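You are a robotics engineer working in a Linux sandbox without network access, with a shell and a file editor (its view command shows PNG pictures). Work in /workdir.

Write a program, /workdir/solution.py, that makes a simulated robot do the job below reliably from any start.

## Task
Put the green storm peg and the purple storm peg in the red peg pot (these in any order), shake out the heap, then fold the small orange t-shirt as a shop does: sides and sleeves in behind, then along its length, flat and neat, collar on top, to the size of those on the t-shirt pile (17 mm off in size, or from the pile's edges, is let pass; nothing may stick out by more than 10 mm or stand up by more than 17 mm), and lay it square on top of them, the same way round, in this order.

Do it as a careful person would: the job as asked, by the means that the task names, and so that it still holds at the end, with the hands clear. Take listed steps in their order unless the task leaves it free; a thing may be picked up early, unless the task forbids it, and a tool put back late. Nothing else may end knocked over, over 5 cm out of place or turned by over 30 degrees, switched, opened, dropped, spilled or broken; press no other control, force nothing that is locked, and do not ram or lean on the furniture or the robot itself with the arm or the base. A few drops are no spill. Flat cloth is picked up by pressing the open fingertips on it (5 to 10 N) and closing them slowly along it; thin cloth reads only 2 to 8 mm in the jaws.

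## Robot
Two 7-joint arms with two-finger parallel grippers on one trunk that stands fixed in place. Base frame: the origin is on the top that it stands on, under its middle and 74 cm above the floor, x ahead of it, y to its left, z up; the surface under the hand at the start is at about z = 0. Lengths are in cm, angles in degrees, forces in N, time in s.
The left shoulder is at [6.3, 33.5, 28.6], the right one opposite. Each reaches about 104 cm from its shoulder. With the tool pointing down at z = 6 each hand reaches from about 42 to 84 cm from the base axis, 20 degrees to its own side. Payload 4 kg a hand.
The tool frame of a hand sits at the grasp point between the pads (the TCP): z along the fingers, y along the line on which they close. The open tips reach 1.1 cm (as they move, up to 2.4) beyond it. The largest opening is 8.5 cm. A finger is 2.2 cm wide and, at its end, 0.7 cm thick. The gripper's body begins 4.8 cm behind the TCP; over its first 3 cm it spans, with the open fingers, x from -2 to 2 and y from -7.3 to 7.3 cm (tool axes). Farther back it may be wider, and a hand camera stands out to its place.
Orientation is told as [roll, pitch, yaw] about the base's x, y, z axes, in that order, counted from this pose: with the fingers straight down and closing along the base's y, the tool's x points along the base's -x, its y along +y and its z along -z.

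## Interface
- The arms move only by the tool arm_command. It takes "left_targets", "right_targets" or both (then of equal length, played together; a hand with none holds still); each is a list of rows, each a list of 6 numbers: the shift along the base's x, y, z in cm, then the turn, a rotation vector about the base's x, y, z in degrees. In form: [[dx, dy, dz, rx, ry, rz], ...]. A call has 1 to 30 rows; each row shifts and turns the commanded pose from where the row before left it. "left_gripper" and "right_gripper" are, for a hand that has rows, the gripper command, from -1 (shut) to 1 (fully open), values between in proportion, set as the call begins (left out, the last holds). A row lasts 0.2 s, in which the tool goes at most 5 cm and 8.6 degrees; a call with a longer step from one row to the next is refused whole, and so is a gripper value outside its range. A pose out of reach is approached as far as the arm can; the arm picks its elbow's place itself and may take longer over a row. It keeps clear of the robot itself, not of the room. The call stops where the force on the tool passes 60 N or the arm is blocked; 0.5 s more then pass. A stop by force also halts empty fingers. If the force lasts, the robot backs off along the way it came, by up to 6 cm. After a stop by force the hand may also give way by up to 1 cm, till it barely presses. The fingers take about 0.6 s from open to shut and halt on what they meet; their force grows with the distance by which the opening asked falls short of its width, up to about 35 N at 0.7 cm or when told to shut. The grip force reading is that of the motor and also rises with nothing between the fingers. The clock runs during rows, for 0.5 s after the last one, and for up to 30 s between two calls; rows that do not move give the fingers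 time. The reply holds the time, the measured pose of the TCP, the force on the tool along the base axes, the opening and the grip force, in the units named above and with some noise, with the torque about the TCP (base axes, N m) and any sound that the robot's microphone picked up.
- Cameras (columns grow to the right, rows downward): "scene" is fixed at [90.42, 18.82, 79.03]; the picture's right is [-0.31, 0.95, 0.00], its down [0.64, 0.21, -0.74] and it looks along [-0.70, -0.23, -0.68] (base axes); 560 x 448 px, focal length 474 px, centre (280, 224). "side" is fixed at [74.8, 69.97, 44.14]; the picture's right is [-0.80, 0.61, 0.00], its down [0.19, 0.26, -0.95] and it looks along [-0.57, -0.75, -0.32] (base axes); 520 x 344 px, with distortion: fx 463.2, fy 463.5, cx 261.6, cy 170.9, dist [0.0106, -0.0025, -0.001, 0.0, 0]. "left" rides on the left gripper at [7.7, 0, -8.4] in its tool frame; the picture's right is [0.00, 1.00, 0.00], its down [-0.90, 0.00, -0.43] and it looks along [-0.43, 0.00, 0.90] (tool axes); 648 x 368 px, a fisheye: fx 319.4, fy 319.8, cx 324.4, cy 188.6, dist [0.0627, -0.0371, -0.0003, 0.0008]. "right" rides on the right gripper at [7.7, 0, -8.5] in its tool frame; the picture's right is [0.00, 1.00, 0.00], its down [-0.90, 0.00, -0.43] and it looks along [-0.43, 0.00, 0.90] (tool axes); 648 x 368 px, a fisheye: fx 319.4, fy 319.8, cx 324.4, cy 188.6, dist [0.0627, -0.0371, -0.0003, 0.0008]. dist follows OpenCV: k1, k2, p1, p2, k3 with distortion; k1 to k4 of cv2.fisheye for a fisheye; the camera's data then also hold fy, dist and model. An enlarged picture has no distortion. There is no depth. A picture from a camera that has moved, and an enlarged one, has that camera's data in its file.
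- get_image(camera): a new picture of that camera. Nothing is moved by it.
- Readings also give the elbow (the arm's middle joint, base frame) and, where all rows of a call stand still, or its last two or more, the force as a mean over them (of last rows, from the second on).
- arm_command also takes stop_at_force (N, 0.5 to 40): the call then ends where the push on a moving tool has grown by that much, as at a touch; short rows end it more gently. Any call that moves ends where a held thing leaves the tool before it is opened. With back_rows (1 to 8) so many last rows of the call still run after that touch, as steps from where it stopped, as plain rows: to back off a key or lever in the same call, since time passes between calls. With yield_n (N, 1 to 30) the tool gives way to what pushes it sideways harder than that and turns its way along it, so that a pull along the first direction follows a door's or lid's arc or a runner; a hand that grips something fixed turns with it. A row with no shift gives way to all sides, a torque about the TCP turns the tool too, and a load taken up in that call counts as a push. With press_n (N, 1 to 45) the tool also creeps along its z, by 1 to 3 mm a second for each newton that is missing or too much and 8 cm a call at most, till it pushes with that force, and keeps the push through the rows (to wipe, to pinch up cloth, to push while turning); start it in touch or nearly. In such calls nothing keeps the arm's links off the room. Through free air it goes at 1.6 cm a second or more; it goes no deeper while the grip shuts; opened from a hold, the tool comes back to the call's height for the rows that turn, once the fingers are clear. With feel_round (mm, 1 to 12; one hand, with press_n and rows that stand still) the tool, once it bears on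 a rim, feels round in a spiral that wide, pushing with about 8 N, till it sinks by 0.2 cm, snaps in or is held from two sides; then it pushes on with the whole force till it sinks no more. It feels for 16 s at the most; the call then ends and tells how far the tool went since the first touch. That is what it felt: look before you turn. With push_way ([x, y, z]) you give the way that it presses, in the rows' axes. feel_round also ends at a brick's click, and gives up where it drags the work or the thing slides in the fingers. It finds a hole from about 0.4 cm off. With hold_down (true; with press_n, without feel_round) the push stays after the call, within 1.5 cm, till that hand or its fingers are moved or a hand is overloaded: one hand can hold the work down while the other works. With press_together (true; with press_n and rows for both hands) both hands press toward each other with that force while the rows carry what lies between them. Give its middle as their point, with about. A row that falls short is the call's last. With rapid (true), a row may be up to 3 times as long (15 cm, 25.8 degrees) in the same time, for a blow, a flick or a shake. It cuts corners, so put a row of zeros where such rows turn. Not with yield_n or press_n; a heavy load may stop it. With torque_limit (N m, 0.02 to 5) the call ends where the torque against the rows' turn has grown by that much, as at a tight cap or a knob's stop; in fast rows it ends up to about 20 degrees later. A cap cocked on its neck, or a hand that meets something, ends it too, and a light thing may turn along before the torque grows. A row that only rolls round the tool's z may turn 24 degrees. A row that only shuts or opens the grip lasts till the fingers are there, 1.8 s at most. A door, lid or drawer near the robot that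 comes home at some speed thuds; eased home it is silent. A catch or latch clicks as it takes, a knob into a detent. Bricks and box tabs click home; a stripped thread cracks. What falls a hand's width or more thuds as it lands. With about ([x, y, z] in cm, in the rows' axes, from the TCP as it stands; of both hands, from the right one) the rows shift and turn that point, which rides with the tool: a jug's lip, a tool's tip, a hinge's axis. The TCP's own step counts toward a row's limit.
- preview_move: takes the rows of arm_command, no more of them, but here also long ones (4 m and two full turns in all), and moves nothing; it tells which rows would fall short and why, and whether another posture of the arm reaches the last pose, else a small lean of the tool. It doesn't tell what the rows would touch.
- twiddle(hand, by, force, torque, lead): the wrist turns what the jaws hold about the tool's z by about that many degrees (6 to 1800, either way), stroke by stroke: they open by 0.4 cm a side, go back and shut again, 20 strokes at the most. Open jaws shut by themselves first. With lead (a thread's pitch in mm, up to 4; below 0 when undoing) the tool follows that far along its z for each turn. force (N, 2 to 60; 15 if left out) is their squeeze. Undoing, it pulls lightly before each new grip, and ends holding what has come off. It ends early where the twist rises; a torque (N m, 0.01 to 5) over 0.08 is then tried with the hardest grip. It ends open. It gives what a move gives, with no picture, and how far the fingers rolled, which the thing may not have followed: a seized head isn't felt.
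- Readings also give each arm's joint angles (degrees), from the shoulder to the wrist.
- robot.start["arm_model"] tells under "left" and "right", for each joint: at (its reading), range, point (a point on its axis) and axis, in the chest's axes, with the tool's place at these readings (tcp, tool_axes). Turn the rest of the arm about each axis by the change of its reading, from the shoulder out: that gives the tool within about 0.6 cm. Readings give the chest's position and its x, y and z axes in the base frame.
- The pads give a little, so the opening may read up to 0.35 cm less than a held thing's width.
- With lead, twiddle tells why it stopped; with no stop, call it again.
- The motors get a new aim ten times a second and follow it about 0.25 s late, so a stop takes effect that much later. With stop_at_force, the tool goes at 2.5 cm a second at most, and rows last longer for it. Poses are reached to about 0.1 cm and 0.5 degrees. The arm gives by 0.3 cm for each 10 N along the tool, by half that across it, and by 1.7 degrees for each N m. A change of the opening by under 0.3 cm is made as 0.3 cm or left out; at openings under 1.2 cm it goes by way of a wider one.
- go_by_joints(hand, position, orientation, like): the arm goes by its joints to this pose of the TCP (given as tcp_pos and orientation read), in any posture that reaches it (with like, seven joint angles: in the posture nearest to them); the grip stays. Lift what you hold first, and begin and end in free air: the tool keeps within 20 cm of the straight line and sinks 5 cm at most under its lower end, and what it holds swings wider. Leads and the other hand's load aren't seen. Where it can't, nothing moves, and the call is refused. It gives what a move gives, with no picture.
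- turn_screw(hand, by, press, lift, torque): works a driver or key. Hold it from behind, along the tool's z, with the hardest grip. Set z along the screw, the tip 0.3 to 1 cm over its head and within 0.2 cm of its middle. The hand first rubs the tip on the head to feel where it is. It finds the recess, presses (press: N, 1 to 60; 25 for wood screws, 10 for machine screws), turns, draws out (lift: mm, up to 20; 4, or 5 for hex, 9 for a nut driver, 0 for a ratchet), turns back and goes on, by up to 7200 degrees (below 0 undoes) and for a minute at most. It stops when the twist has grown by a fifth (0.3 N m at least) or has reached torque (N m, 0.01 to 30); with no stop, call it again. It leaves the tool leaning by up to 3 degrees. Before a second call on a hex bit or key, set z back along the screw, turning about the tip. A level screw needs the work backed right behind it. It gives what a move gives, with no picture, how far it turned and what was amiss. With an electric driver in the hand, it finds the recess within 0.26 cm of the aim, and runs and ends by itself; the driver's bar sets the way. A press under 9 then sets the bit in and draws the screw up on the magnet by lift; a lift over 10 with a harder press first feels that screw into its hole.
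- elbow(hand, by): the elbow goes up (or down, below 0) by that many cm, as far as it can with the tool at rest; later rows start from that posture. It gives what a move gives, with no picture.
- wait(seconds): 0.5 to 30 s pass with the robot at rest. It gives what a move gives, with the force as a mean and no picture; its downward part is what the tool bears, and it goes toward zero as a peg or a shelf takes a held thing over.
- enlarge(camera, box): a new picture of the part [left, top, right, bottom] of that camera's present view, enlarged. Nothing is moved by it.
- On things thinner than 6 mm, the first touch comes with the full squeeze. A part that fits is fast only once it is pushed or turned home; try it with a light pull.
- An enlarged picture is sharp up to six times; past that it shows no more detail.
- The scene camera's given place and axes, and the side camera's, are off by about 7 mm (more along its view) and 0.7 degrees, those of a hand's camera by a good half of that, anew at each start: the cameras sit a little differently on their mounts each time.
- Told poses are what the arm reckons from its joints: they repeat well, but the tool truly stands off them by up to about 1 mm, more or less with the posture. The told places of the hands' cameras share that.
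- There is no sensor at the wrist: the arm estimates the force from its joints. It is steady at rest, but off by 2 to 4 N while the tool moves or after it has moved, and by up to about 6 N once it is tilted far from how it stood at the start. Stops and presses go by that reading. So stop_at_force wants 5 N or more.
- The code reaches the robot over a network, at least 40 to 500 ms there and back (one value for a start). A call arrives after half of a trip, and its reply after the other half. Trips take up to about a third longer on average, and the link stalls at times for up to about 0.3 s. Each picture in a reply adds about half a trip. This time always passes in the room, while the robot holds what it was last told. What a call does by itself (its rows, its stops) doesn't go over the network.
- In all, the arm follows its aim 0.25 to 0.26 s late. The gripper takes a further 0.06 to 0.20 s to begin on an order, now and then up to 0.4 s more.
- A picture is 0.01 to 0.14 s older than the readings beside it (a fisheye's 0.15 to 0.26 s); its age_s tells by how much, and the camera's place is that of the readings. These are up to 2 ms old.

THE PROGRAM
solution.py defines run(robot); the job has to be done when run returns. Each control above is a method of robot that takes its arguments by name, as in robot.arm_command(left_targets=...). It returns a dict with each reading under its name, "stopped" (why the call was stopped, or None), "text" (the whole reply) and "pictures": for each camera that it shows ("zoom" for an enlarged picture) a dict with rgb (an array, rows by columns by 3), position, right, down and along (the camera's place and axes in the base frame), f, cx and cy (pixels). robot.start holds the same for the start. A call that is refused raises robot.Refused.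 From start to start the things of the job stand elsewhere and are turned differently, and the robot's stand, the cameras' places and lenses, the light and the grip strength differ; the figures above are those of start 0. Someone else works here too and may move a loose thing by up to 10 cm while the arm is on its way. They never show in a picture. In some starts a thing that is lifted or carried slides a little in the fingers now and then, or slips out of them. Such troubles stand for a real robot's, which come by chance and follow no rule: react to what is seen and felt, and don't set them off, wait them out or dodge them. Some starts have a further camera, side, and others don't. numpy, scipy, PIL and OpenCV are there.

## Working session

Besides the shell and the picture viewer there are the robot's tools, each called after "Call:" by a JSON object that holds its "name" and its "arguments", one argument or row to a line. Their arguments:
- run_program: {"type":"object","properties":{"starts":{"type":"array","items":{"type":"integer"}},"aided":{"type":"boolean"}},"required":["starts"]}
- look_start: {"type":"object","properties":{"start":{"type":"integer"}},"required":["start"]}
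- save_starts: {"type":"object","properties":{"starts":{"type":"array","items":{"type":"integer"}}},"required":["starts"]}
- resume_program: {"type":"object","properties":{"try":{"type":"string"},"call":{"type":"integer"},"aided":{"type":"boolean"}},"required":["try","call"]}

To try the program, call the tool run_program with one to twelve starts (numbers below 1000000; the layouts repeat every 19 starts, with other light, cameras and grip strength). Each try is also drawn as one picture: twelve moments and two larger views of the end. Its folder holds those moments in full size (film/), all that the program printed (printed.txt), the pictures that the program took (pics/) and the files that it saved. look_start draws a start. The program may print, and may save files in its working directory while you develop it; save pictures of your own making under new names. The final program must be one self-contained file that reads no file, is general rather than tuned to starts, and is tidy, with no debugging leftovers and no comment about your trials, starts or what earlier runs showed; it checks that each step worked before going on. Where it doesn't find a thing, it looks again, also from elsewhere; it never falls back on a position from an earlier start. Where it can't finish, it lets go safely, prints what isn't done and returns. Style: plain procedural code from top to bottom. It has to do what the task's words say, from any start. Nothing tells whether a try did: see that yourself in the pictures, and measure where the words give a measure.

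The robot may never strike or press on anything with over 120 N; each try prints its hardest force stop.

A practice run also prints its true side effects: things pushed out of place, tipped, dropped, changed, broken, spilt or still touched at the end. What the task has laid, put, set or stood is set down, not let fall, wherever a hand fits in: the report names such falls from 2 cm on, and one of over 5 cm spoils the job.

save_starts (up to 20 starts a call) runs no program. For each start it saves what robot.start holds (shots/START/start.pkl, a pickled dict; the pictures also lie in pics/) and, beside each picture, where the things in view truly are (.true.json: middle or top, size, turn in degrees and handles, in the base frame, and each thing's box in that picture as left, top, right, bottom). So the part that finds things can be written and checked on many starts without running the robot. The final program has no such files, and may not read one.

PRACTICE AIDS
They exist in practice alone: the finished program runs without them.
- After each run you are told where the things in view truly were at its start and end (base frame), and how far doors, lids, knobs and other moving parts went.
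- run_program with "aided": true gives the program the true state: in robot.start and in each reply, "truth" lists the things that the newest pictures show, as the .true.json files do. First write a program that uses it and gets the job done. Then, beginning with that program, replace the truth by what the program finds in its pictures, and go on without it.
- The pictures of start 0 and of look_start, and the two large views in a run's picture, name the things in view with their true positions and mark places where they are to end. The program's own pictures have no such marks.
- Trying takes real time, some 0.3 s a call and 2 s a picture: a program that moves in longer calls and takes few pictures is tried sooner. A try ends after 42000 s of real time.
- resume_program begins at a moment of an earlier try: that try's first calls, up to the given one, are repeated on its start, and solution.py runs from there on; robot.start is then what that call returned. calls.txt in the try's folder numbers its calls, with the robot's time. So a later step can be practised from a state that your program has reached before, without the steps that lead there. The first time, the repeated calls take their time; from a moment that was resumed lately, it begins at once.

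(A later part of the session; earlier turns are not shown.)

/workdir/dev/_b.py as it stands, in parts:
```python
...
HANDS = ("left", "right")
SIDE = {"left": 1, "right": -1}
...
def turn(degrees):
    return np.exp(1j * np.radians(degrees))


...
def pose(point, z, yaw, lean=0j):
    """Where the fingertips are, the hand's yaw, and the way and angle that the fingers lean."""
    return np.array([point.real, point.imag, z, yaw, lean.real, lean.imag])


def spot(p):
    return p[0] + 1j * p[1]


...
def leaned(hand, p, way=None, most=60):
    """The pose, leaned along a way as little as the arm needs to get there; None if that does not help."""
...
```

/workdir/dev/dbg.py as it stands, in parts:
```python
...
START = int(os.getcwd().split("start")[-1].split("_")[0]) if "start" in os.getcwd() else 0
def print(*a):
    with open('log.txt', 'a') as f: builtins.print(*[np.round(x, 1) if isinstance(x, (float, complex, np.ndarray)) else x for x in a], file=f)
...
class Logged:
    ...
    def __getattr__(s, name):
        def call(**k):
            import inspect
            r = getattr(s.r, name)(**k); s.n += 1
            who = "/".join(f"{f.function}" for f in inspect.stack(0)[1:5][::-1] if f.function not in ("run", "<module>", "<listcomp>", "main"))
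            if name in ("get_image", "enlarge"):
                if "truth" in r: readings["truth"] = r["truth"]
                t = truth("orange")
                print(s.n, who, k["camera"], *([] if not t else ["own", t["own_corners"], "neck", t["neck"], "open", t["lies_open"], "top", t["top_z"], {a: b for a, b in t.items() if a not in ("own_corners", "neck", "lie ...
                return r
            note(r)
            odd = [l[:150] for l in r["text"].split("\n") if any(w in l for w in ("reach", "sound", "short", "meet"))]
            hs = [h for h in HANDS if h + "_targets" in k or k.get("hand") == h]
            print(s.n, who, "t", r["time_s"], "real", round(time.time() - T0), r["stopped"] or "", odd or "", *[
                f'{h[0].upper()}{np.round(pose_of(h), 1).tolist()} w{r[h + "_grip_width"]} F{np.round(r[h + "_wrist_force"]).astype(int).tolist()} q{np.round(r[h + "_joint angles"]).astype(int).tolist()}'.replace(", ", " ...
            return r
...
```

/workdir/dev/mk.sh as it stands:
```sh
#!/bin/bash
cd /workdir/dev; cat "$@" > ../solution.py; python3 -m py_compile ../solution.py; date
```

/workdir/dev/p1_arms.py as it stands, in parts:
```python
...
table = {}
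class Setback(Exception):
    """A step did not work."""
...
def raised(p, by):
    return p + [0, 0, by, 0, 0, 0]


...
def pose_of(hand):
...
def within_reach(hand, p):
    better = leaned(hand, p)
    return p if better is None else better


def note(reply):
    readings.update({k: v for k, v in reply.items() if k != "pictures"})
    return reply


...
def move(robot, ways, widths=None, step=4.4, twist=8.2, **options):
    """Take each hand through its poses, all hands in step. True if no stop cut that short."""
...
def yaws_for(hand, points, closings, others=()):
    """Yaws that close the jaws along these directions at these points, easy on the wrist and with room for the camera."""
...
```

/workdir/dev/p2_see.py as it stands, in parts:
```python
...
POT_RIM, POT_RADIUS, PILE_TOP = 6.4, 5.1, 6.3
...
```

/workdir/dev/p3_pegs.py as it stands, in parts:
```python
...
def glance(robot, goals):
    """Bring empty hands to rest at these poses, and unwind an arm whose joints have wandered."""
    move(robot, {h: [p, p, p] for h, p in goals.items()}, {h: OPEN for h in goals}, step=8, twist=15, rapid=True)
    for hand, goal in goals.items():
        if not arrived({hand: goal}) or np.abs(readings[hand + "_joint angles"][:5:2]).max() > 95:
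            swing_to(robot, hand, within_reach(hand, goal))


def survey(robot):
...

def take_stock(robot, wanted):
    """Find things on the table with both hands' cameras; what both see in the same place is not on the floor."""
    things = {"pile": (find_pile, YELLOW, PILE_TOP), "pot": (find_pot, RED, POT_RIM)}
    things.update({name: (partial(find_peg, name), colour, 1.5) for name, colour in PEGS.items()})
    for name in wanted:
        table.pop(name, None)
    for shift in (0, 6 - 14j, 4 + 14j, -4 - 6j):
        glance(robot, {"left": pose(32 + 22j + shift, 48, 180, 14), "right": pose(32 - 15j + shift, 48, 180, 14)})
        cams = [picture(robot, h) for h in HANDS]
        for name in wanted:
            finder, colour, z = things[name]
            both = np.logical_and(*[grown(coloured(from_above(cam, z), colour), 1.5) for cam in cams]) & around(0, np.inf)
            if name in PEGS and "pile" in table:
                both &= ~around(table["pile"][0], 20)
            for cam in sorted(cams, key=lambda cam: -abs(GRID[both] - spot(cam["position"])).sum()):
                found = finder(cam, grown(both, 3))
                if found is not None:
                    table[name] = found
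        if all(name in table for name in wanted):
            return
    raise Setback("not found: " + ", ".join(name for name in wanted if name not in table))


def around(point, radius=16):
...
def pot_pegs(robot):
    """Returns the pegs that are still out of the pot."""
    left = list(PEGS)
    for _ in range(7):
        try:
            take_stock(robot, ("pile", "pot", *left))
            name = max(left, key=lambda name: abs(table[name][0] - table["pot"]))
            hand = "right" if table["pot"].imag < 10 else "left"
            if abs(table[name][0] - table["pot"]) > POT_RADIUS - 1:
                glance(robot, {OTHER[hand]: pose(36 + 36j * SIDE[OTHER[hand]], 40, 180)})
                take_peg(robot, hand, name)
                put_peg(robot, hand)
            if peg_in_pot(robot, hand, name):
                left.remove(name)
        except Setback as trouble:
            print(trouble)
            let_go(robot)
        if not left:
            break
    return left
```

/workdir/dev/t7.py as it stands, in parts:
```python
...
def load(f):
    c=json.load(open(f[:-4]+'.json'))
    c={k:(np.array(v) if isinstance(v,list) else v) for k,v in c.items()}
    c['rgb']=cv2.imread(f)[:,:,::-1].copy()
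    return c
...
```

View /workdir/v/a.png

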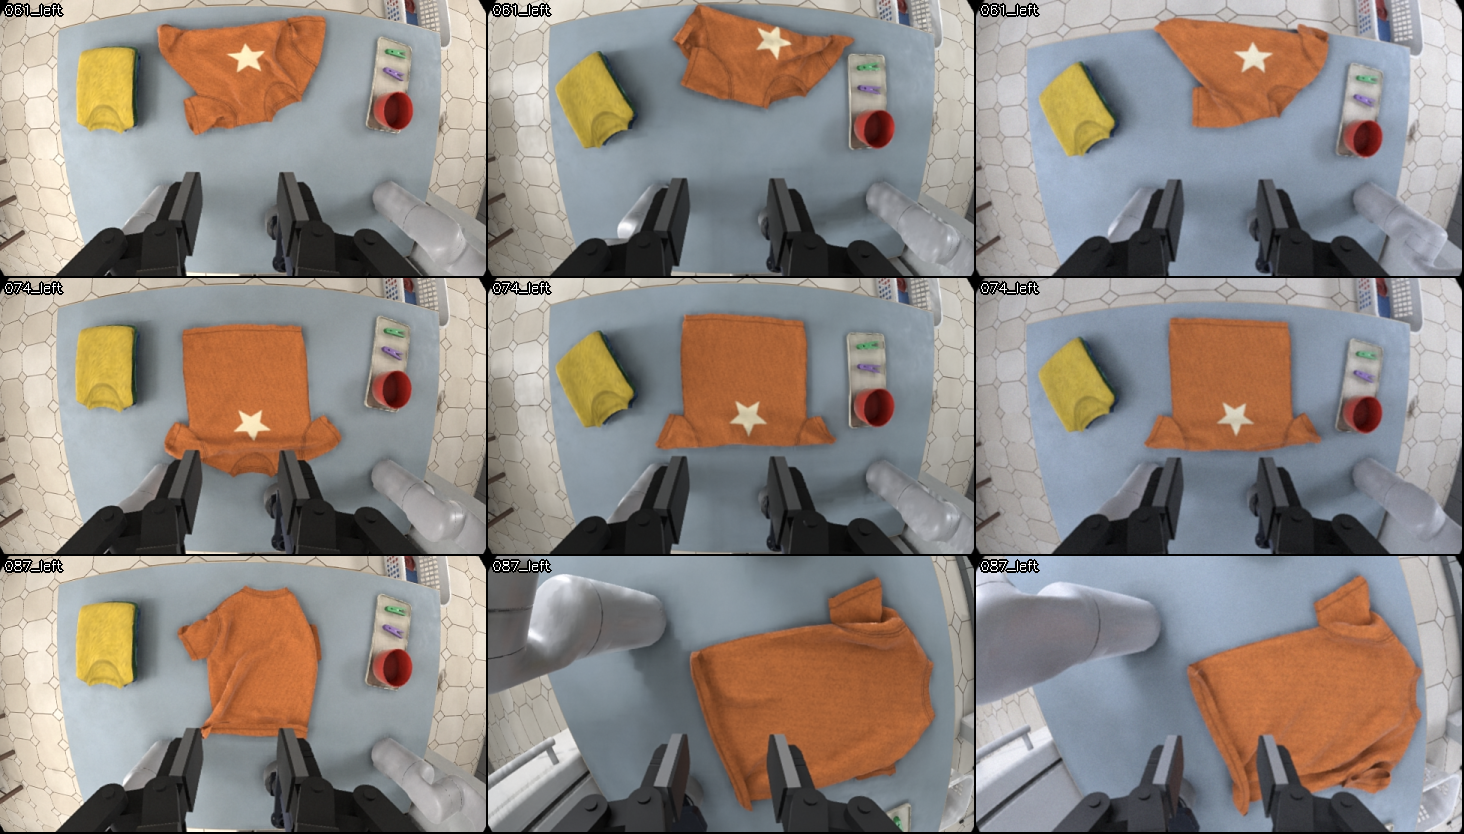

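```bash
cd /workdir/dev; cat > t8.py <<'E'
from _b import *
import json, glob
L={}
for i in range(19):
    T={}
    for f in glob.glob(f'/workdir/shots/{i}/pics/*.true.json'):
        for t in json.load(open(f))['things']: T[t['name']]=t
    if i==1: print([ (k,{a:b for a,b in t.items() if a!='box'}) for k,t in T.items() if 'shirt' in k and 'orange' not in k])
    tr=T['peg tray']; c=spot(tr['centre'])+turn(tr['yaw'])*np.array([6+13j,6-13j,-6+13j,-6-13j])
    p=[t for k,t in T.items() if 'shirt' in k and 'orange' not in k]
    if not p: print(i,'no pile'); continue
    p=p[0]; d=turn(p['yaw']); 
    a,b=p['size'][:2]
    pc=spot(p['centre'])+d*np.array([a+1j*b,a-1j*b,-a+1j*b,-a-1j*b])/2
    h=d if a>b else d*1j
    h=h if h.real<0 else -h
    out=[]
    for hand in HANDS:
        g=spot(p['centre'])+h*(-11-7.3j*SIDE[hand]); q=leaned(hand,pose(g,7,0))
        out.append((np.round(g),None if q is None else round(abs(spot(q[4:])))))
    print(i,'tray',np.round(c[c.imag.argmax()],1),'pile',np.round(pc[pc.imag.argmin()],1),'gap',round(pc.imag.min()-c.imag.max(),1),'mid',round((pc.imag.min()+c.imag.max())/2,1),'head',round(np.angle(-h,deg=True)),spot(p['centre']),*out)
E
python3 t8.py | sed 's/np.complex128//g'; cat kin.py
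```

```text
0 no pile
[]
1 no pile
2 tray (18.3-17.8j) pile (42.5+36.4j) gap 54.2 mid 9.3 head -21 (35.2+49.3j) ((48+52j), 0) ((43+39j), 18)
3 no pile
4 no pile
5 tray (22.3-17.7j) pile (29+32.2j) gap 49.8 mid 7.3 head 4 (39.8+42.4j) ((50+50j), 0) ((51+36j), 22)
6 no pile
7 tray (42.3-16.5j) pile (41.6+39.7j) gap 56.2 mid 11.6 head -2 (30.5+49.5j) ((42+56j), 0) ((41+42j), 22)
8 no pile
9 no pile
10 no pile
11 tray (46.3-18.1j) pile (46.5+32.7j) gap 50.8 mid 7.3 head -5 (35.9+43.1j) ((47+49j), 0) ((46+35j), 16)
12 no pile
13 no pile
14 no pile
15 tray (24.1-12j) pile (24.5+38.5j) gap 50.6 mid 13.3 head 8 (34.5+49.5j) ((44+58j), 0) ((46+44j), 30)
16 no pile
17 no pile
18 tray (46.1-21.5j) pile (30.7+26.2j) gap 47.7 mid 2.3 head 9 (40.5+37.3j) ((50+46j), 0) ((53+32j), 17)
from base0 import *
import pickle
S0=pickle.load(open('/workdir/shots/0/start.pkl','rb'))
M=S0['arm_model']
def fk(h,q,full=False):
    m=M[h]; R=np.eye(3); t=np.array([0,0,28.57]); P=[];A=[]
    for a,p,d in zip(m['axis'],m['point'],np.radians(np.asarray(q)-m['at'])):
        a=np.array(a);p=np.array(p)
        P.append(R@p+t);A.append(R@a)
        r=Rotation.from_rotvec(a*d).as_matrix()
        t=t+R@(p-r@p);R=R@r
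    out=R@m['tcp']+t, R@np.array(m['tool_axes']).T
    return (*out,np.array(P),np.array(A)) if full else out
def ik(h,p,R,q,iters=60):
    q=np.array(q,float); lo,hi=np.array(M[h]['range']).T
    for _ in range(iters):
        pp,RR,P,A=fk(h,q,True)
        e=np.r_[p-pp,30*Rotation.from_matrix(R@RR.T).as_rotvec()]
        if np.linalg.norm(e)<.02: break
        J=np.vstack([np.cross(A,pp-P).T,30*A.T])
        free=np.ones(7,bool)
        for _ in range(3):
            Jf=J*free
            dq=np.degrees(Jf.T@np.linalg.solve(Jf@Jf.T+2*np.eye(6),e))
            bad=((q<=lo+1e-6)&(dq<0))|((q>=hi-1e-6)&(dq>0))
            if not bad.any(): break
            free&=~bad
        q=np.clip(q+dq*min(1,15/np.abs(dq).max()),lo,hi)
    return q,np.linalg.norm(e)
if __name__=='__main__':
    np.set_printoptions(precision=1,suppress=True,linewidth=200)
    print(fk('right',[50.5, 19.3, 14.5, 41.9, -5.9, 117.6, 140.5]))
    q0={'left':[0,20,0,90,0,70,90],'right':[0,20,0,90,0,70,90]}
    for h in HANDS:
        print(h,fk(h,q0[h]))
    # max height by tilt
    for h,s in (('right',-1),):
        for name,R in (('down',tool()),('roll30',tool(roll=30)),('roll60',tool(roll=60)),('roll90',tool(roll=90)),('pitch-30',tool(pitch=-30)),('pitch-60',tool(pitch=-60)),('pitch-90',tool(pitch=-90))):
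            for z in (20,35,50,60,70,80):
                q=np.array(M[h]['at']); p0,R0=fk(h,q)
                w=Rotation.from_matrix(R@R0.T).as_rotvec()
                for k in np.linspace(0,1,15):
                    q,e=ik(h,p0+(np.array([36,0,z])-p0)*k,Rotation.from_rotvec(w*k).as_matrix()@R0,q)
                print(name,z,q,round(e,1))
```

```bash
cd /workdir/dev; python3 - <<'E'
s=open('p3_pegs.py').read()
s=s.replace('''            take_stock(robot, ("pile", "pot", *left))
            name = max(left, key=lambda name: abs(table[name][0] - table["pot"]))
            hand = "right" if table["pot"].imag < 10 else "left"
            if abs(table[name][0] - table["pot"]) > POT_RADIUS - 1:
''','''            take_stock(robot, ("pile", "pot"), left)
            away = {name: abs(table[name][0] - table["pot"]) if name in table else 0 for name in left}
            name = max(left, key=away.get)
            hand = "right" if table["pot"].imag < 10 else "left"
            if away[name] > POT_RADIUS - 1:
''')
s=s.replace('''def take_stock(robot, wanted):''','''def take_stock(robot, needed, pegs=()):''')
s=s.replace('''    for name in wanted:
        table.pop(name, None)
''','''    wanted = [*needed, *pegs]
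    for name in wanted:
        table.pop(name, None)
''')
s=s.replace('''            return
    raise Setback("not found: " + ", ".join(name for name in wanted if name not in table))
''','''            return
    for name in needed:
        if name not in table:
            raise Setback(f"the {name} was not found")
''')
open('p3_pegs.py','w').write(s)
s=open('dbg.py').read()
s=s.replace('''{a: b for a, b in t.items() if a not in ("own_corners", "neck", "lies_open", "top_z", "name", "box", "centre")}]))''','''{a: b for a, b in t.items() if a not in ("own_corners", "neck", "lies_open", "top_z", "name", "box", "centre", "corners")} or ""]))''')
open('dbg.py','w').write(s)
E
cat > r_probe.py <<'E'


def run(robot):
    robot = Logged(robot)
    note(robot.start)
    survey(robot)
    print("left out", pot_pegs(robot))
    if START in (10, 0):
        return
    mid = {6: 2.0, 15: 13.0, 13: 7.5, 4: 4.5}[START]
    def trial(name, goals, then=None):
        print("==", name, goals)
        glance(robot, {h: pose(30 + 1j * (mid + 16 * SIDE[h]), 30, 180) for h in HANDS})
        goals = {h: within_reach(h, p) for h, p in goals.items()}
        move(robot, {h: [raised(p, 14), p] for h, p in goals.items()}, {h: 3.5 for h in goals})
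        if then:
            move(robot, {h: [p] for h, p in then.items()})
        move(robot, {h: [raised(pose_of(h), 16)] for h in goals})
    for s, own, cross in ((1, "left", "right"), (-1, "right", "left")):
        for c in (1, 1j):
            a, b = 41 + 1j * (mid + s * 20.5), 12.5 + 1j * (mid + s * 14)
            ya, yb = yaws_for(own, [a], [c], [b])[0], yaws_for(cross, [b], [c], [a])[0]
            lean = 45j * s * (c == 1)
            trial("side", {own: pose(a, 13, ya), cross: pose(b, 1, yb)}, {own: pose(41 + 1j * mid, 15, ya, lean), cross: pose(12.5 + 1j * (mid + s * 6), 2, yb, lean)})
    trial("hem", {h: pose(12.5 + 1j * (mid + 6.8 * SIDE[h]), 1, 180 + 90 * SIDE[h]) for h in HANDS})
    trial("drag", {h: pose(14.5 + 1j * (mid + 12.2 * SIDE[h]), 1, 180) for h in HANDS})
    pile, head = table["pile"][:2]
    trial("pile", {h: pose(pile + head * (-11 - 7j * SIDE[h]), 9, 270) for h in HANDS})
E
./mk.sh p1_arms.py p2_see.py p3_pegs.py dbg.py r_probe.py; python3 -m pyflakes ../solution.py 2>/dev/null | head
```

```text
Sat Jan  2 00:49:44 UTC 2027
```

Call:
{"name": "run_program", "arguments": {
  "starts": [10,0,6,15,13,4],
  "aided": true
}}

```text
start 10: the program ran to its end; ended at 87 s after 54 calls; force stops 0; side effects: none; picture: runs/008_start10/film.png
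truly, at the start (base frame, cm): green storm peg middle [38.3, -36.5, 1.2], turned -95.0 degrees; red peg pot middle [22.3, -33.4, 3.4], turned 169.0 degrees; purple storm peg middle [32.4, -35.4, 1.2], turned -109.0 degrees; small orange t-shirt middle [31.8, -8.6, 3.0], its own corners (two of the hem, then the upper outer ends) [[31.0, -1.5, 0.2], [31.6, -7.0, 0.1], [21.6, -12.2, 0.1], [39.3, -2.6, 0.1]], the middle of its top edge [29.1, -17.2, 0.4], 20% lying open; peg tray middle [29.0, -34.7, 0.6], turned 79.0 degrees
truly, at the end (base frame, cm): green storm peg middle [22.3, -34.1, 1.6], turned 175.0 degrees; red peg pot middle [22.3, -33.4, 3.4], turned 169.0 degrees; purple storm peg middle [22.4, -33.6, 3.2], turned 177.0 degrees; small orange t-shirt middle [31.8, -8.6, 3.0], its own corners (two of the hem, then the upper outer ends) [[31.0, -1.5, 0.2], [31.6, -7.0, 0.1], [21.6, -12.2, 0.1], [39.3, -2.6, 0.1]], the middle of its top edge [29.1, -17.2, 0.4], 20% lying open; peg tray middle [29.0, -34.7, 0.6], turned 79.0 degrees; folded yellow t-shirt middle [28.3, 45.5, 5.2], turned 105.0 degrees; folded green t-shirt middle [28.9, 45.6, 3.1], turned 106.0 degrees; folded blue t-shirt middle [27.6, 45.5, 1.0], turned 104.0 degrees

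start 0: the program ran to its end; ended at 104 s after 54 calls; force stops 0; side effects: none; picture: runs/008_start0/film.png
truly, at the start (base frame, cm): green storm peg middle [48.3, -31.7, 1.2], turned -92.0 degrees; red peg pot middle [32.2, -29.5, 3.4], turned 172.0 degrees; purple storm peg middle [42.4, -30.9, 1.2], turned -106.0 degrees; small orange t-shirt middle [36.8, -3.6, 3.0], its own corners (two of the hem, then the upper outer ends) [[36.0, 3.5, 0.2], [36.6, -2.0, 0.1], [26.6, -7.2, 0.1], [44.3, 2.4, 0.1]], the middle of its top edge [34.1, -12.2, 0.4], 20% lying open; peg tray middle [38.9, -30.4, 0.6], turned 82.0 degrees
truly, at the end (base frame, cm): green storm peg middle [32.5, -29.5, 1.6], turned -174.0 degrees; red peg pot middle [32.2, -29.5, 3.4], turned 172.0 degrees; purple storm peg middle [32.3, -29.6, 3.2], turned -171.0 degrees; small orange t-shirt middle [36.8, -3.6, 3.0], its own corners (two of the hem, then the upper outer ends) [[36.0, 3.5, 0.2], [36.6, -2.0, 0.1], [26.6, -7.2, 0.1], [44.3, 2.4, 0.1]], the middle of its top edge [34.1, -12.2, 0.4], 20% lying open; peg tray middle [38.9, -30.4, 0.6], turned 82.0 degrees; folded yellow t-shirt middle [37.2, 46.9, 5.2], turned 85.0 degrees; folded green t-shirt middle [37.8, 46.8, 3.1], turned 86.0 degrees; folded blue t-shirt middle [36.8, 48.0, 1.0], turned 84.0 degrees

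start 6: the program ran to its end; ended at 169 s after 88 calls; force stops 0; side effects: none; picture: runs/008_start6/film.png
truly, at the start (base frame, cm): green storm peg middle [37.5, -32.2, 1.2], turned -78.0 degrees; red peg pot middle [21.3, -33.8, 3.4], turned -174.0 degrees; purple storm peg middle [31.5, -32.8, 1.2], turned -92.0 degrees; small orange t-shirt middle [29.2, -1.8, 3.0], its own corners (two of the hem, then the upper outer ends) [[30.0, -8.9, 0.2], [29.4, -3.4, 0.1], [39.4, 1.8, 0.1], [21.7, -7.8, 0.1]], the middle of its top edge [31.9, 6.8, 0.4], 20% lying open; peg tray middle [28.0, -33.1, 0.6], turned 96.0 degrees
truly, at the end (base frame, cm): green storm peg middle [21.5, -33.8, 1.6], turned -3.0 degrees; red peg pot middle [21.8, -33.9, 3.4], turned -177.0 degrees; purple storm peg middle [21.6, -33.9, 3.2], turned 174.0 degrees; small orange t-shirt middle [29.2, -1.8, 3.0], its own corners (two of the hem, then the upper outer ends) [[30.0, -8.9, 0.2], [29.4, -3.4, 0.1], [39.4, 1.8, 0.1], [21.7, -7.8, 0.1]], the middle of its top edge [31.9, 6.8, 0.4], 20% lying open; folded yellow t-shirt middle [32.6, 43.3, 5.2], turned 113.0 degrees; folded green t-shirt middle [33.2, 43.5, 3.1], turned 114.0 degrees; folded blue t-shirt middle [32.0, 43.9, 1.0], turned 112.0 degrees

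start 15: the program ran to its end; ended at 150 s after 80 calls; force stops 0; side effects: none; picture: runs/008_start15/film.png
truly, at the start (base frame, cm): green storm peg middle [43.2, -25.4, 1.2], turned -104.0 degrees; red peg pot middle [27.9, -19.8, 3.4], turned 160.0 degrees; purple storm peg middle [37.5, -23.4, 1.2], turned -118.0 degrees; small orange t-shirt middle [36.8, 1.4, 3.0], its own corners (two of the hem, then the upper outer ends) [[36.0, 8.5, 0.2], [36.6, 3.0, 0.1], [26.6, -2.2, 0.1], [44.3, 7.4, 0.1]], the middle of its top edge [34.1, -7.2, 0.4], 20% lying open; peg tray middle [34.3, -22.1, 0.6], turned 70.0 degrees; folded yellow t-shirt middle [34.5, 49.5, 5.2], turned 98.0 degrees; folded green t-shirt middle [35.1, 49.5, 3.1], turned 99.0 degrees
truly, at the end (base frame, cm): green storm peg middle [27.7, -19.9, 1.6], turned -152.0 degrees; red peg pot middle [27.8, -19.7, 3.4], turned 160.0 degrees; purple storm peg middle [27.9, -19.6, 3.2], turned -151.0 degrees; small orange t-shirt middle [36.8, 1.4, 3.0], its own corners (two of the hem, then the upper outer ends) [[36.0, 8.5, 0.2], [36.6, 3.0, 0.1], [26.6, -2.2, 0.1], [44.3, 7.4, 0.1]], the middle of its top edge [34.1, -7.2, 0.4], 20% lying open; folded yellow t-shirt middle [34.5, 49.5, 5.2], turned 98.0 degrees; folded green t-shirt middle [35.1, 49.5, 3.1], turned 99.0 degrees; folded blue t-shirt middle [33.7, 49.5, 1.0], turned 96.0 degrees

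start 13: the program ran to its end; ended at 136 s after 79 calls; force stops 0; side effects: none; picture: runs/008_start13/film.png
truly, at the start (base frame, cm): green storm peg middle [39.4, -27.9, 1.2], turned -99.0 degrees; red peg pot middle [23.6, -23.6, 3.4], turned 165.0 degrees; purple storm peg middle [33.6, -26.3, 1.2], turned -113.0 degrees; small orange t-shirt middle [31.8, 1.4, 3.0], its own corners (two of the hem, then the upper outer ends) [[31.0, 8.5, 0.2], [31.6, 3.0, 0.1], [21.6, -2.2, 0.1], [39.3, 7.4, 0.1]], the middle of its top edge [29.1, -7.2, 0.4], 20% lying open; peg tray middle [30.2, -25.4, 0.6], turned 75.0 degrees
truly, at the end (base frame, cm): green storm peg middle [23.8, -23.6, 1.6], turned -153.0 degrees; red peg pot middle [23.7, -23.5, 3.4], turned 165.0 degrees; purple storm peg middle [24.0, -23.4, 3.2], turned -154.0 degrees; small orange t-shirt middle [31.8, 1.4, 3.0], its own corners (two of the hem, then the upper outer ends) [[31.0, 8.5, 0.2], [31.6, 3.0, 0.1], [21.6, -2.2, 0.1], [39.3, 7.4, 0.1]], the middle of its top edge [29.1, -7.2, 0.4], 20% lying open; folded yellow t-shirt middle [28.3, 50.4, 5.2], turned 71.0 degrees; folded green t-shirt middle [28.8, 50.2, 3.1], turned 72.0 degrees; folded blue t-shirt middle [28.2, 51.1, 1.0], turned 69.0 degrees

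start 4: the program ran to its end; ended at 180 s after 80 calls; force stops 0; side effects: none; picture: runs/008_start4/film.png
truly, at the start (base frame, cm): green storm peg middle [37.7, -28.4, 1.2], turned -75.0 degrees; red peg pot middle [21.6, -30.9, 3.4], turned -171.0 degrees; purple storm peg middle [31.8, -29.3, 1.2], turned -89.0 degrees; small orange t-shirt middle [29.2, -6.9, 3.0], its own corners (two of the hem, then the upper outer ends) [[30.0, -13.9, 0.2], [29.4, -8.4, 0.1], [39.4, -3.2, 0.1], [21.7, -12.8, 0.1]], the middle of its top edge [31.9, 1.8, 0.4], 20% lying open; peg tray middle [28.3, -29.9, 0.6], turned 99.0 degrees
truly, at the end (base frame, cm): green storm peg middle [22.1, -30.8, 1.6], turned 8.0 degrees; red peg pot middle [21.7, -31.0, 3.4], turned -171.0 degrees; purple storm peg middle [21.8, -30.7, 3.2], turned -170.0 degrees; small orange t-shirt middle [29.2, -6.9, 3.0], its own corners (two of the hem, then the upper outer ends) [[30.0, -13.9, 0.2], [29.4, -8.4, 0.1], [39.4, -3.2, 0.1], [21.7, -12.8, 0.1]], the middle of its top edge [31.9, 1.8, 0.4], 20% lying open; folded yellow t-shirt middle [34.6, 37.3, 5.2], turned 111.0 degrees; folded green t-shirt middle [35.2, 37.5, 3.1], turned 112.0 degrees; folded blue t-shirt middle [33.9, 37.7, 1.0], turned 110.0 degrees
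```

```bash
cd /workdir; for s in 6 15 13 4; do echo "#### $s"; grep -A200 "left out" runs/008_start$s/log.txt | grep -v "glance" | sed 's/array(//g; s/  */ /g; s/ F\[[^]]*\]//g; s/real [0-9]*//' | cut -c1-330 | awk '/^==/{print substr($0,1,8); next} /\[.*reach|short|meet/{print; next} NR%1==0{print}' | grep -v "^ " | awk '/^==/{n=0; print; next} {n++; if (n<=2) print}' ; done | cut -c1-400
```

```text
#### 6
left out []
== side 
64 trial/move t 101.5  L[41.1,22.5,13.1,90,-0.2,0.0] w3.48 q[2,21,-18,114,9,46,64] R[12.5,15.9,1,270.1,-0.1,-0.0] w3.48 q[72,46,-17,96,19,41,-8]
65 trial/move t 104.6  L[41.1,2.1,15,90.1,0,44.8] w3.48 q[55,58,-4,55,26,106,29] R[12.6,8,2.1,270,-2.5,29.3] w3.48 q[73,36,1,142,26,-28,-8]
== side 
68 trial/move t 113.8  L[41,22.6,13,180.2,-0.1,0.1] w3.56 q[39,21,30,116,-14,47,-2] R[12.5,15.9,1,180.3,-0.1,-0.2] w3.48 q[58,53,-41,95,43,50,-117]
69 trial/move t 116.1  L[41.1,2,15.1,180.2,-0.1,0.1] w3.56 q[58,30,25,94,-14,59,-28] R[12.5,8.1,2,179.8,0,0.1] w3.48 q[54,45,-41,111,45,41,-122]
== side 
72 trial/move t 125.2  L[12.5,-12,1.1,90.1,-0.2,-0.0] w3.48 q[82,41,1,104,-1,34,10] R[41,-18.5,13,270.2,0,-0.2] w3.56 q[-24,44,-75,111,48,65,19]
73 trial/move t 127.4  L[12.5,-4,1.9,89.9,-3.8,-22.7] w3.48 q[56,35,-18,142,4,-15,16] R[41,2.1,15,269.9,1,-43.6] w3.56 q[50,66,-32,43,46,118,20]
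== side 
76 trial/move t 134.6  L[12.5,-11.9,0.9,179.8,0.1,-0.0] w3.56 q[61,47,-33,104,37,41,-114] R[41,-18.5,13,180,-0.2,-0.4] w3.56 q[31,21,11,112,-5,47,-17]
77 trial/move t 136.9  L[12.6,-4,2.1,180.3,0.1,0.2] w3.56 q[58,39,-31,118,37,33,-116] R[41.1,1.9,15.1,179.8,-0.1,0.2] w3.56 q[50,32,8,89,-5,60,-40]
== hem {
80 trial/move t 146.0  L[12.5,8.7,1,269.9,-0.3,1.0] w3.52 q[72,29,-3,141,8,10,-173] R[12.6,-4.9,1.1,90.2,-0.1,-0.2] w3.52 q[80,30,5,136,-10,14,-156]
81 trial/move t 147.6  L[12.5,8.7,17,269.9,-0.3,0.8] w3.52 q[79,2,4,128,0,50,-164] R[12.6,-4.9,17,90.3,-0.1,-0.1] w3.52 q[87,6,12,124,-2,50,-164]
== drag 
84 trial/move t 159.5  L[14.4,14.2,1.1,180.1,-3.9,8.2] w3.56 q[47,33,-24,140,35,22,-103] R[14.5,-10.2,1,179.9,-0.6,-1.9] w3.48 q[72,29,4,142,-9,11,-60]
85 trial/move t 160.9  L[14.5,14.2,17.1,180.1,-3.6,8.0] w3.56 q[20,6,-48,127,5,58,-72] R[14.5,-10.2,17,179.9,-0.5,-1.7] w3.48 q[79,2,10,129,0,51,-69]
== pile 
87 trial/move t 167.1  L[39.9,54.1,9,270.3,-0.3,-0.0] w3.48 q[-31,27,2,112,-1,42,-57] R[45.7,41.4,9.1,270.1,12.2,23.0] w3.52 q[64,67,9,34,-10,54,32]
88 trial/move t 169.2  L[39.9,54,25,270.3,-0,0.2] w3.48 q[-29,14,3,96,-1,69,-58] R[45.7,41.4,25.1,270.2,15.8,29.1] w3.52 q[64,56,9,34,-9,58,31]
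#### 15
left out []
== side 
56 trial/move t 83.9  ['right hand out of reach, approached as far as the arm can: row 11 (row 11: the arm would meet the other arm; short by 3.3 cm and 8.0 degrees)'] L[41,33.4,27,270.1,-0.3,-0.0] w3.56 q[-3,7,-2,101,0,72,-90] R[14,24.4,16.4,262.1,0,0.2] w3.56 q[86,42,7,67,-5,71,4]
57 trial/move t 88.1  L[41,13.1,15.1,270,0.1,45.0] w3.56 q[58,47,12,81,20,88,-144] R[12.5,19,2,270,-0.1,44.8] w3.56 q[78,48,1,136,13,-48,0]
== side 
60 trial/move t 96.4  ['right hand out of reach, approached as far as the arm can: row 9 (row 9: the arm would meet the other arm; short by 2.9 cm and 0.0 degrees)'] L[41,33.6,27.1,179.9,-0,-0.1] w3.56 q[25,7,30,102,-4,72,6] R[13.8,24.7,16.1,179.8,0.1,-0.2] w3.48 q[66,48,-36,65,27,75,-99]
61 trial/move t 98.3  L[41,12.9,15,179.9,-0.2,0.2] w3.56 q[43,22,18,106,-8,53,-21] R[12.5,18.9,2.1,180.3,-0.3,0.1] w3.48 q[64,51,-33,89,33,50,-108]
== side 
64 trial/move t 105.7  L[12.5,-0.9,1.1,90,-0.1,0.1] w3.52 q[76,34,-4,125,6,21,5] R[41,-7.4,13,270,-0.2,-0.0] w3.52 q[1,39,-56,101,37,60,20]
65 trial/move t 108.7  L[12.5,7,2,90.4,-9.5,-6.0] w3.52 q[48,30,-18,141,-16,9,41] R[41,13,15,270.2,10.9,-31.0] w3.52 q[60,66,-22,31,41,110,22]
== side 
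68 trial/move t 116.0  L[12.4,-1.1,1,180,-0,0.1] w3.48 q[66,35,-18,125,26,24,-105] R[41,-7.5,13,179.8,-0,-0.1] w3.48 q[46,27,14,103,-8,51,-28]
69 trial/move t 118.3  L[12.5,7,2,180.1,0,0.0] w3.48 q[64,29,-15,138,28,15,-104] R[41.1,12.9,15.1,180.1,0.1,0.1] w3.48 q[59,42,12,69,-9,69,-46]
== hem {
72 trial/move t 126.7  ['left hand out of reach, approached as far as the arm can: row 11 (row 11: the arm would meet the other arm; short by 2.0 cm and 7.0 degrees)', 'right hand out of reach, approached as far as the arm can: row 11 (row 11: the arm would meet the other arm; short by 0.5 cm and 2.0 degrees)'] L[15.4,21.3,17.5,
73 trial/move t 130.4  L[15.4,21.3,33.4,255.3,-7.2,15.0] w3.56 q[-46,19,-122,107,12,100,-154] R[14.3,5.3,32.7,99.3,0.1,0.2] w3.52 q[92,11,18,87,-3,82,-155]
== drag 
76 trial/move t 141.4  L[14.4,25.2,1,180,-19.4,17.5] w3.48 q[24,40,-24,141,26,31,-72] R[14.4,0.7,1,180.1,-0.1,-0.0] w3.48 q[60,36,-22,124,32,25,-107]
77 trial/move t 143.0  L[14.5,25.2,17,179.9,-18.9,17.4] w3.48 q[8,10,-38,130,4,68,-50] R[14.5,0.7,17,180.1,0.1,0.1] w3.48 q[46,17,-37,113,13,53,-90]
== pile 
79 trial/move t 148.8  L[44.4,57.7,8.9,270.3,-0.1,-0.0] w3.52 q[-30,33,5,101,-4,47,-54] R[46.7,43.9,9,270.1,14.1,26.7] w3.56 q[54,73,-39,30,44,53,15]
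80 trial/move t 150.4  L[44.4,57.7,25,270.3,-0,0.1] w3.52 q[-30,22,5,86,-2,73,-56] R[46.6,44,25,270,17.2,32.7] w3.56 q[54,62,-40,30,42,58,16]
#### 13
left out []
== side 
56 trial/move t 78.2  ['right hand out of reach, approached as far as the arm can: row 11 (row 11: the arm would meet the other arm; short by 1.1 cm and 3.0 degrees)'] L[41.1,28.1,27.1,90.2,-0.2,-0.2] w3.48 q[1,8,-8,100,1,72,81] R[13,20.6,15.4,267.3,-0.2,-0.3] w3.52 q[81,38,-2,77,1,65,4]
57 trial/move t 80.7  L[40.9,7.4,15,89.9,0.2,45.5] w3.48 q[53,52,-3,68,26,99,29] R[12.6,13.4,2.1,269.9,-0.7,40.2] w3.52 q[64,46,-14,142,5,-45,15]
== side 
60 trial/move t 88.3  L[41,28,12.9,179.9,0.1,0.1] w3.52 q[32,20,30,118,-13,46,7] R[12.5,21.5,1,180,0.1,0.2] w3.48 q[71,52,-22,84,24,49,-101]
61 trial/move t 90.6  L[41,7.6,15.1,180,-0,-0.2] w3.52 q[54,26,27,102,-14,56,-22] R[12.5,13.5,2,180,-0,-0.2] w3.48 q[68,44,-22,100,24,40,-102]
== side 
64 trial/move t 98.3  L[12.5,-6.4,0.9,90.1,-0,0.3] w3.56 q[81,37,1,115,-1,28,10] R[41,-13.1,12.9,270,-0.1,-0.0] w3.56 q[9,27,-28,107,16,50,45]
65 trial/move t 100.4  L[12.6,1.5,2,90.1,-6.3,-13.9] w3.56 q[50,32,-21,141,7,-1,16] R[41.1,7.5,15,269.8,5.9,-38.1] w3.56 q[61,64,-6,36,28,111,28]
== side 
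68 trial/move t 108.1  L[12.5,-6.6,1.1,180.2,0.1,0.1] w3.48 q[61,41,-29,114,36,34,-114] R[41,-13,13.1,180,-0.1,0.1] w3.56 q[48,24,25,109,-14,50,-16]
69 trial/move t 110.5  L[12.5,1.5,2,179.7,0.1,-0.0] w3.48 q[58,34,-27,129,37,25,-115] R[41.1,7.5,15,180,0.4,0.0] w3.56 q[63,38,24,80,-16,65,-37]
== hem {
72 trial/move t 118.5  ['left hand out of reach, approached as far as the arm can: row 12 (row 12: the arm would meet the other arm; short by 0.6 cm and 2.0 degrees)'] L[12.8,14.5,15.4,267.6,-3.3,9.4] w3.56 q[27,8,-47,130,7,55,-166] R[12.5,0.7,15,90.3,0,-0.2] w3.48 q[97,16,23,117,-8,49,-160]
73 trial/move t 120.6  ['left hand out of reach, approached as far as the arm can: row 2 (row 2: the arm would meet the other arm; short by 2.5 cm and 0.0 degrees)'] L[12.9,14.5,20.9,267.6,-3.3,9.4] w3.56 q[-5,1,-73,123,1,67,-156] R[12.5,0.7,23,90.3,-0.1,0.2] w3.48 q[99,8,23,109,-4,64,-164]
== drag 
75 trial/move t 127.1  L[14.5,19.7,1,180.1,-9.5,15.4] w3.48 q[56,33,-2,141,3,24,-61] R[14.6,-4.6,1,179.8,-0,-0.1] w3.52 q[63,32,-13,134,26,17,-99]
76 trial/move t 129.2  L[14.5,19.6,17,180.1,-9.8,15.3] w3.48 q[53,5,-4,129,0,64,-58] R[14.5,-4.7,17,179.8,-0,-0.1] w3.52 q[47,9,-30,122,6,51,-80]
== pile 
78 trial/move t 134.9  L[41.5,53.3,9,270.3,-0.1,0.3] w3.56 q[-2,32,39,111,-27,47,-34] R[37.3,40,9,270,6.8,15.8] w3.48 q[60,69,-29,32,30,66,14]
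79 trial/move t 136.4  L[41.6,53.2,25,270.3,-0,0.4] w3.56 q[5,19,46,96,-14,71,-46] R[37.2,40,25,269.9,9.7,23.0] w3.48 q[59,57,-32,32,30,70,14]
#### 4
left out []
== side 
56 trial/move t 107.0  L[41.1,25,13,90,-0.2,-0.1] w3.47 q[5,20,-10,115,4,46,73] R[12.5,18.4,1.1,269.9,-0.2,0.2] w3.54 q[72,48,-17,91,18,44,-7]
57 trial/move t 110.4  L[41,4.5,14.9,90.2,-0,45.0] w3.47 q[58,55,6,62,20,101,33] R[12.5,10.5,2,269.9,-1.7,33.3] w3.54 q[74,39,0,141,20,-34,-3]
== side 
60 trial/move t 120.5  L[41,25,13,179.9,0.1,0.3] w3.54 q[41,21,37,117,-17,47,6] R[12.6,18.6,1.1,180.2,0.1,0.0] w3.47 q[63,52,-35,90,36,50,-111]
61 trial/move t 123.1  L[40.9,4.4,15,180,-0.3,0.0] w3.54 q[62,30,34,98,-19,58,-21] R[12.5,10.5,1.9,180.2,0.1,0.0] w3.47 q[59,45,-35,106,38,41,-115]
== side 
64 trial/move t 132.1  L[12.5,-9.5,1.1,90.1,0.1,-0.4] w3.47 q[86,39,8,110,-9,31,18] R[41.2,-16.1,13.1,269.8,0,0.0] w3.54 q[-11,32,-53,109,32,54,33]
65 trial/move t 134.8  L[12.5,-1.5,2,90,-5.1,-18.5] w3.47 q[51,34,-23,141,-7,-8,28] R[41,4.6,14.9,270.5,3.7,-41.6] w3.54 q[55,65,-20,40,38,114,24]
== side 
68 trial/move t 144.5  L[12.5,-9.5,1,180,-0.4,0.0] w3.57 q[65,42,-23,109,27,35,-106] R[40.9,-16,13,179.8,-0.1,0.0] w3.47 q[36,22,14,111,-7,48,-19]
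69 trial/move t 146.4  L[12.6,-1.6,2,180,0.1,0.1] w3.57 q[62,35,-23,123,30,27,-108] R[41,4.5,15,179.8,-0,-0.3] w3.47 q[54,35,11,84,-7,62,-41]
== hem {
72 trial/move t 155.3  L[12.6,11.2,1,270,-1.6,5.0] w3.47 q[69,30,-5,141,10,15,-173] R[12.4,-2.3,1,89.9,0.2,-0.2] w3.57 q[84,32,8,131,-14,18,-154]
73 trial/move t 157.2  L[12.5,11.2,17,270,-1.5,4.9] w3.47 q[74,3,0,128,0,54,-163] R[12.5,-2.3,17.1,89.9,0.1,-0.1] w3.57 q[93,9,17,120,-3,51,-164]
== drag 
76 trial/move t 169.6  L[14.4,16.6,1,179.8,-6.2,11.3] w3.57 q[45,34,-22,141,30,23,-94] R[14.5,-7.7,1,179.9,0,0.1] w3.47 q[70,30,-1,140,3,10,-74]
77 trial/move t 171.3  L[14.3,16.7,17,179.8,-5.9,11.1] w3.57 q[24,5,-40,128,3,60,-67] R[14.5,-7.7,17.1,179.9,0.1,0.3] w3.47 q[68,3,-3,127,0,50,-72]
== pile 
79 trial/move t 177.7  L[42.5,47.8,9,270,0.1,-0.1] w3.57 q[-20,27,4,113,-3,40,-65] R[47.8,34.9,9,270.4,9.5,15.4] w3.47 q[57,66,-6,33,6,63,30]
80 trial/move t 179.4  L[42.6,47.7,25,270,0.3,0.0] w3.57 q[-18,14,6,98,-2,69,-66] R[47.6,34.9,25,270.4,13.3,21.1] w3.47 q[57,55,-7,31,6,69,30]
```

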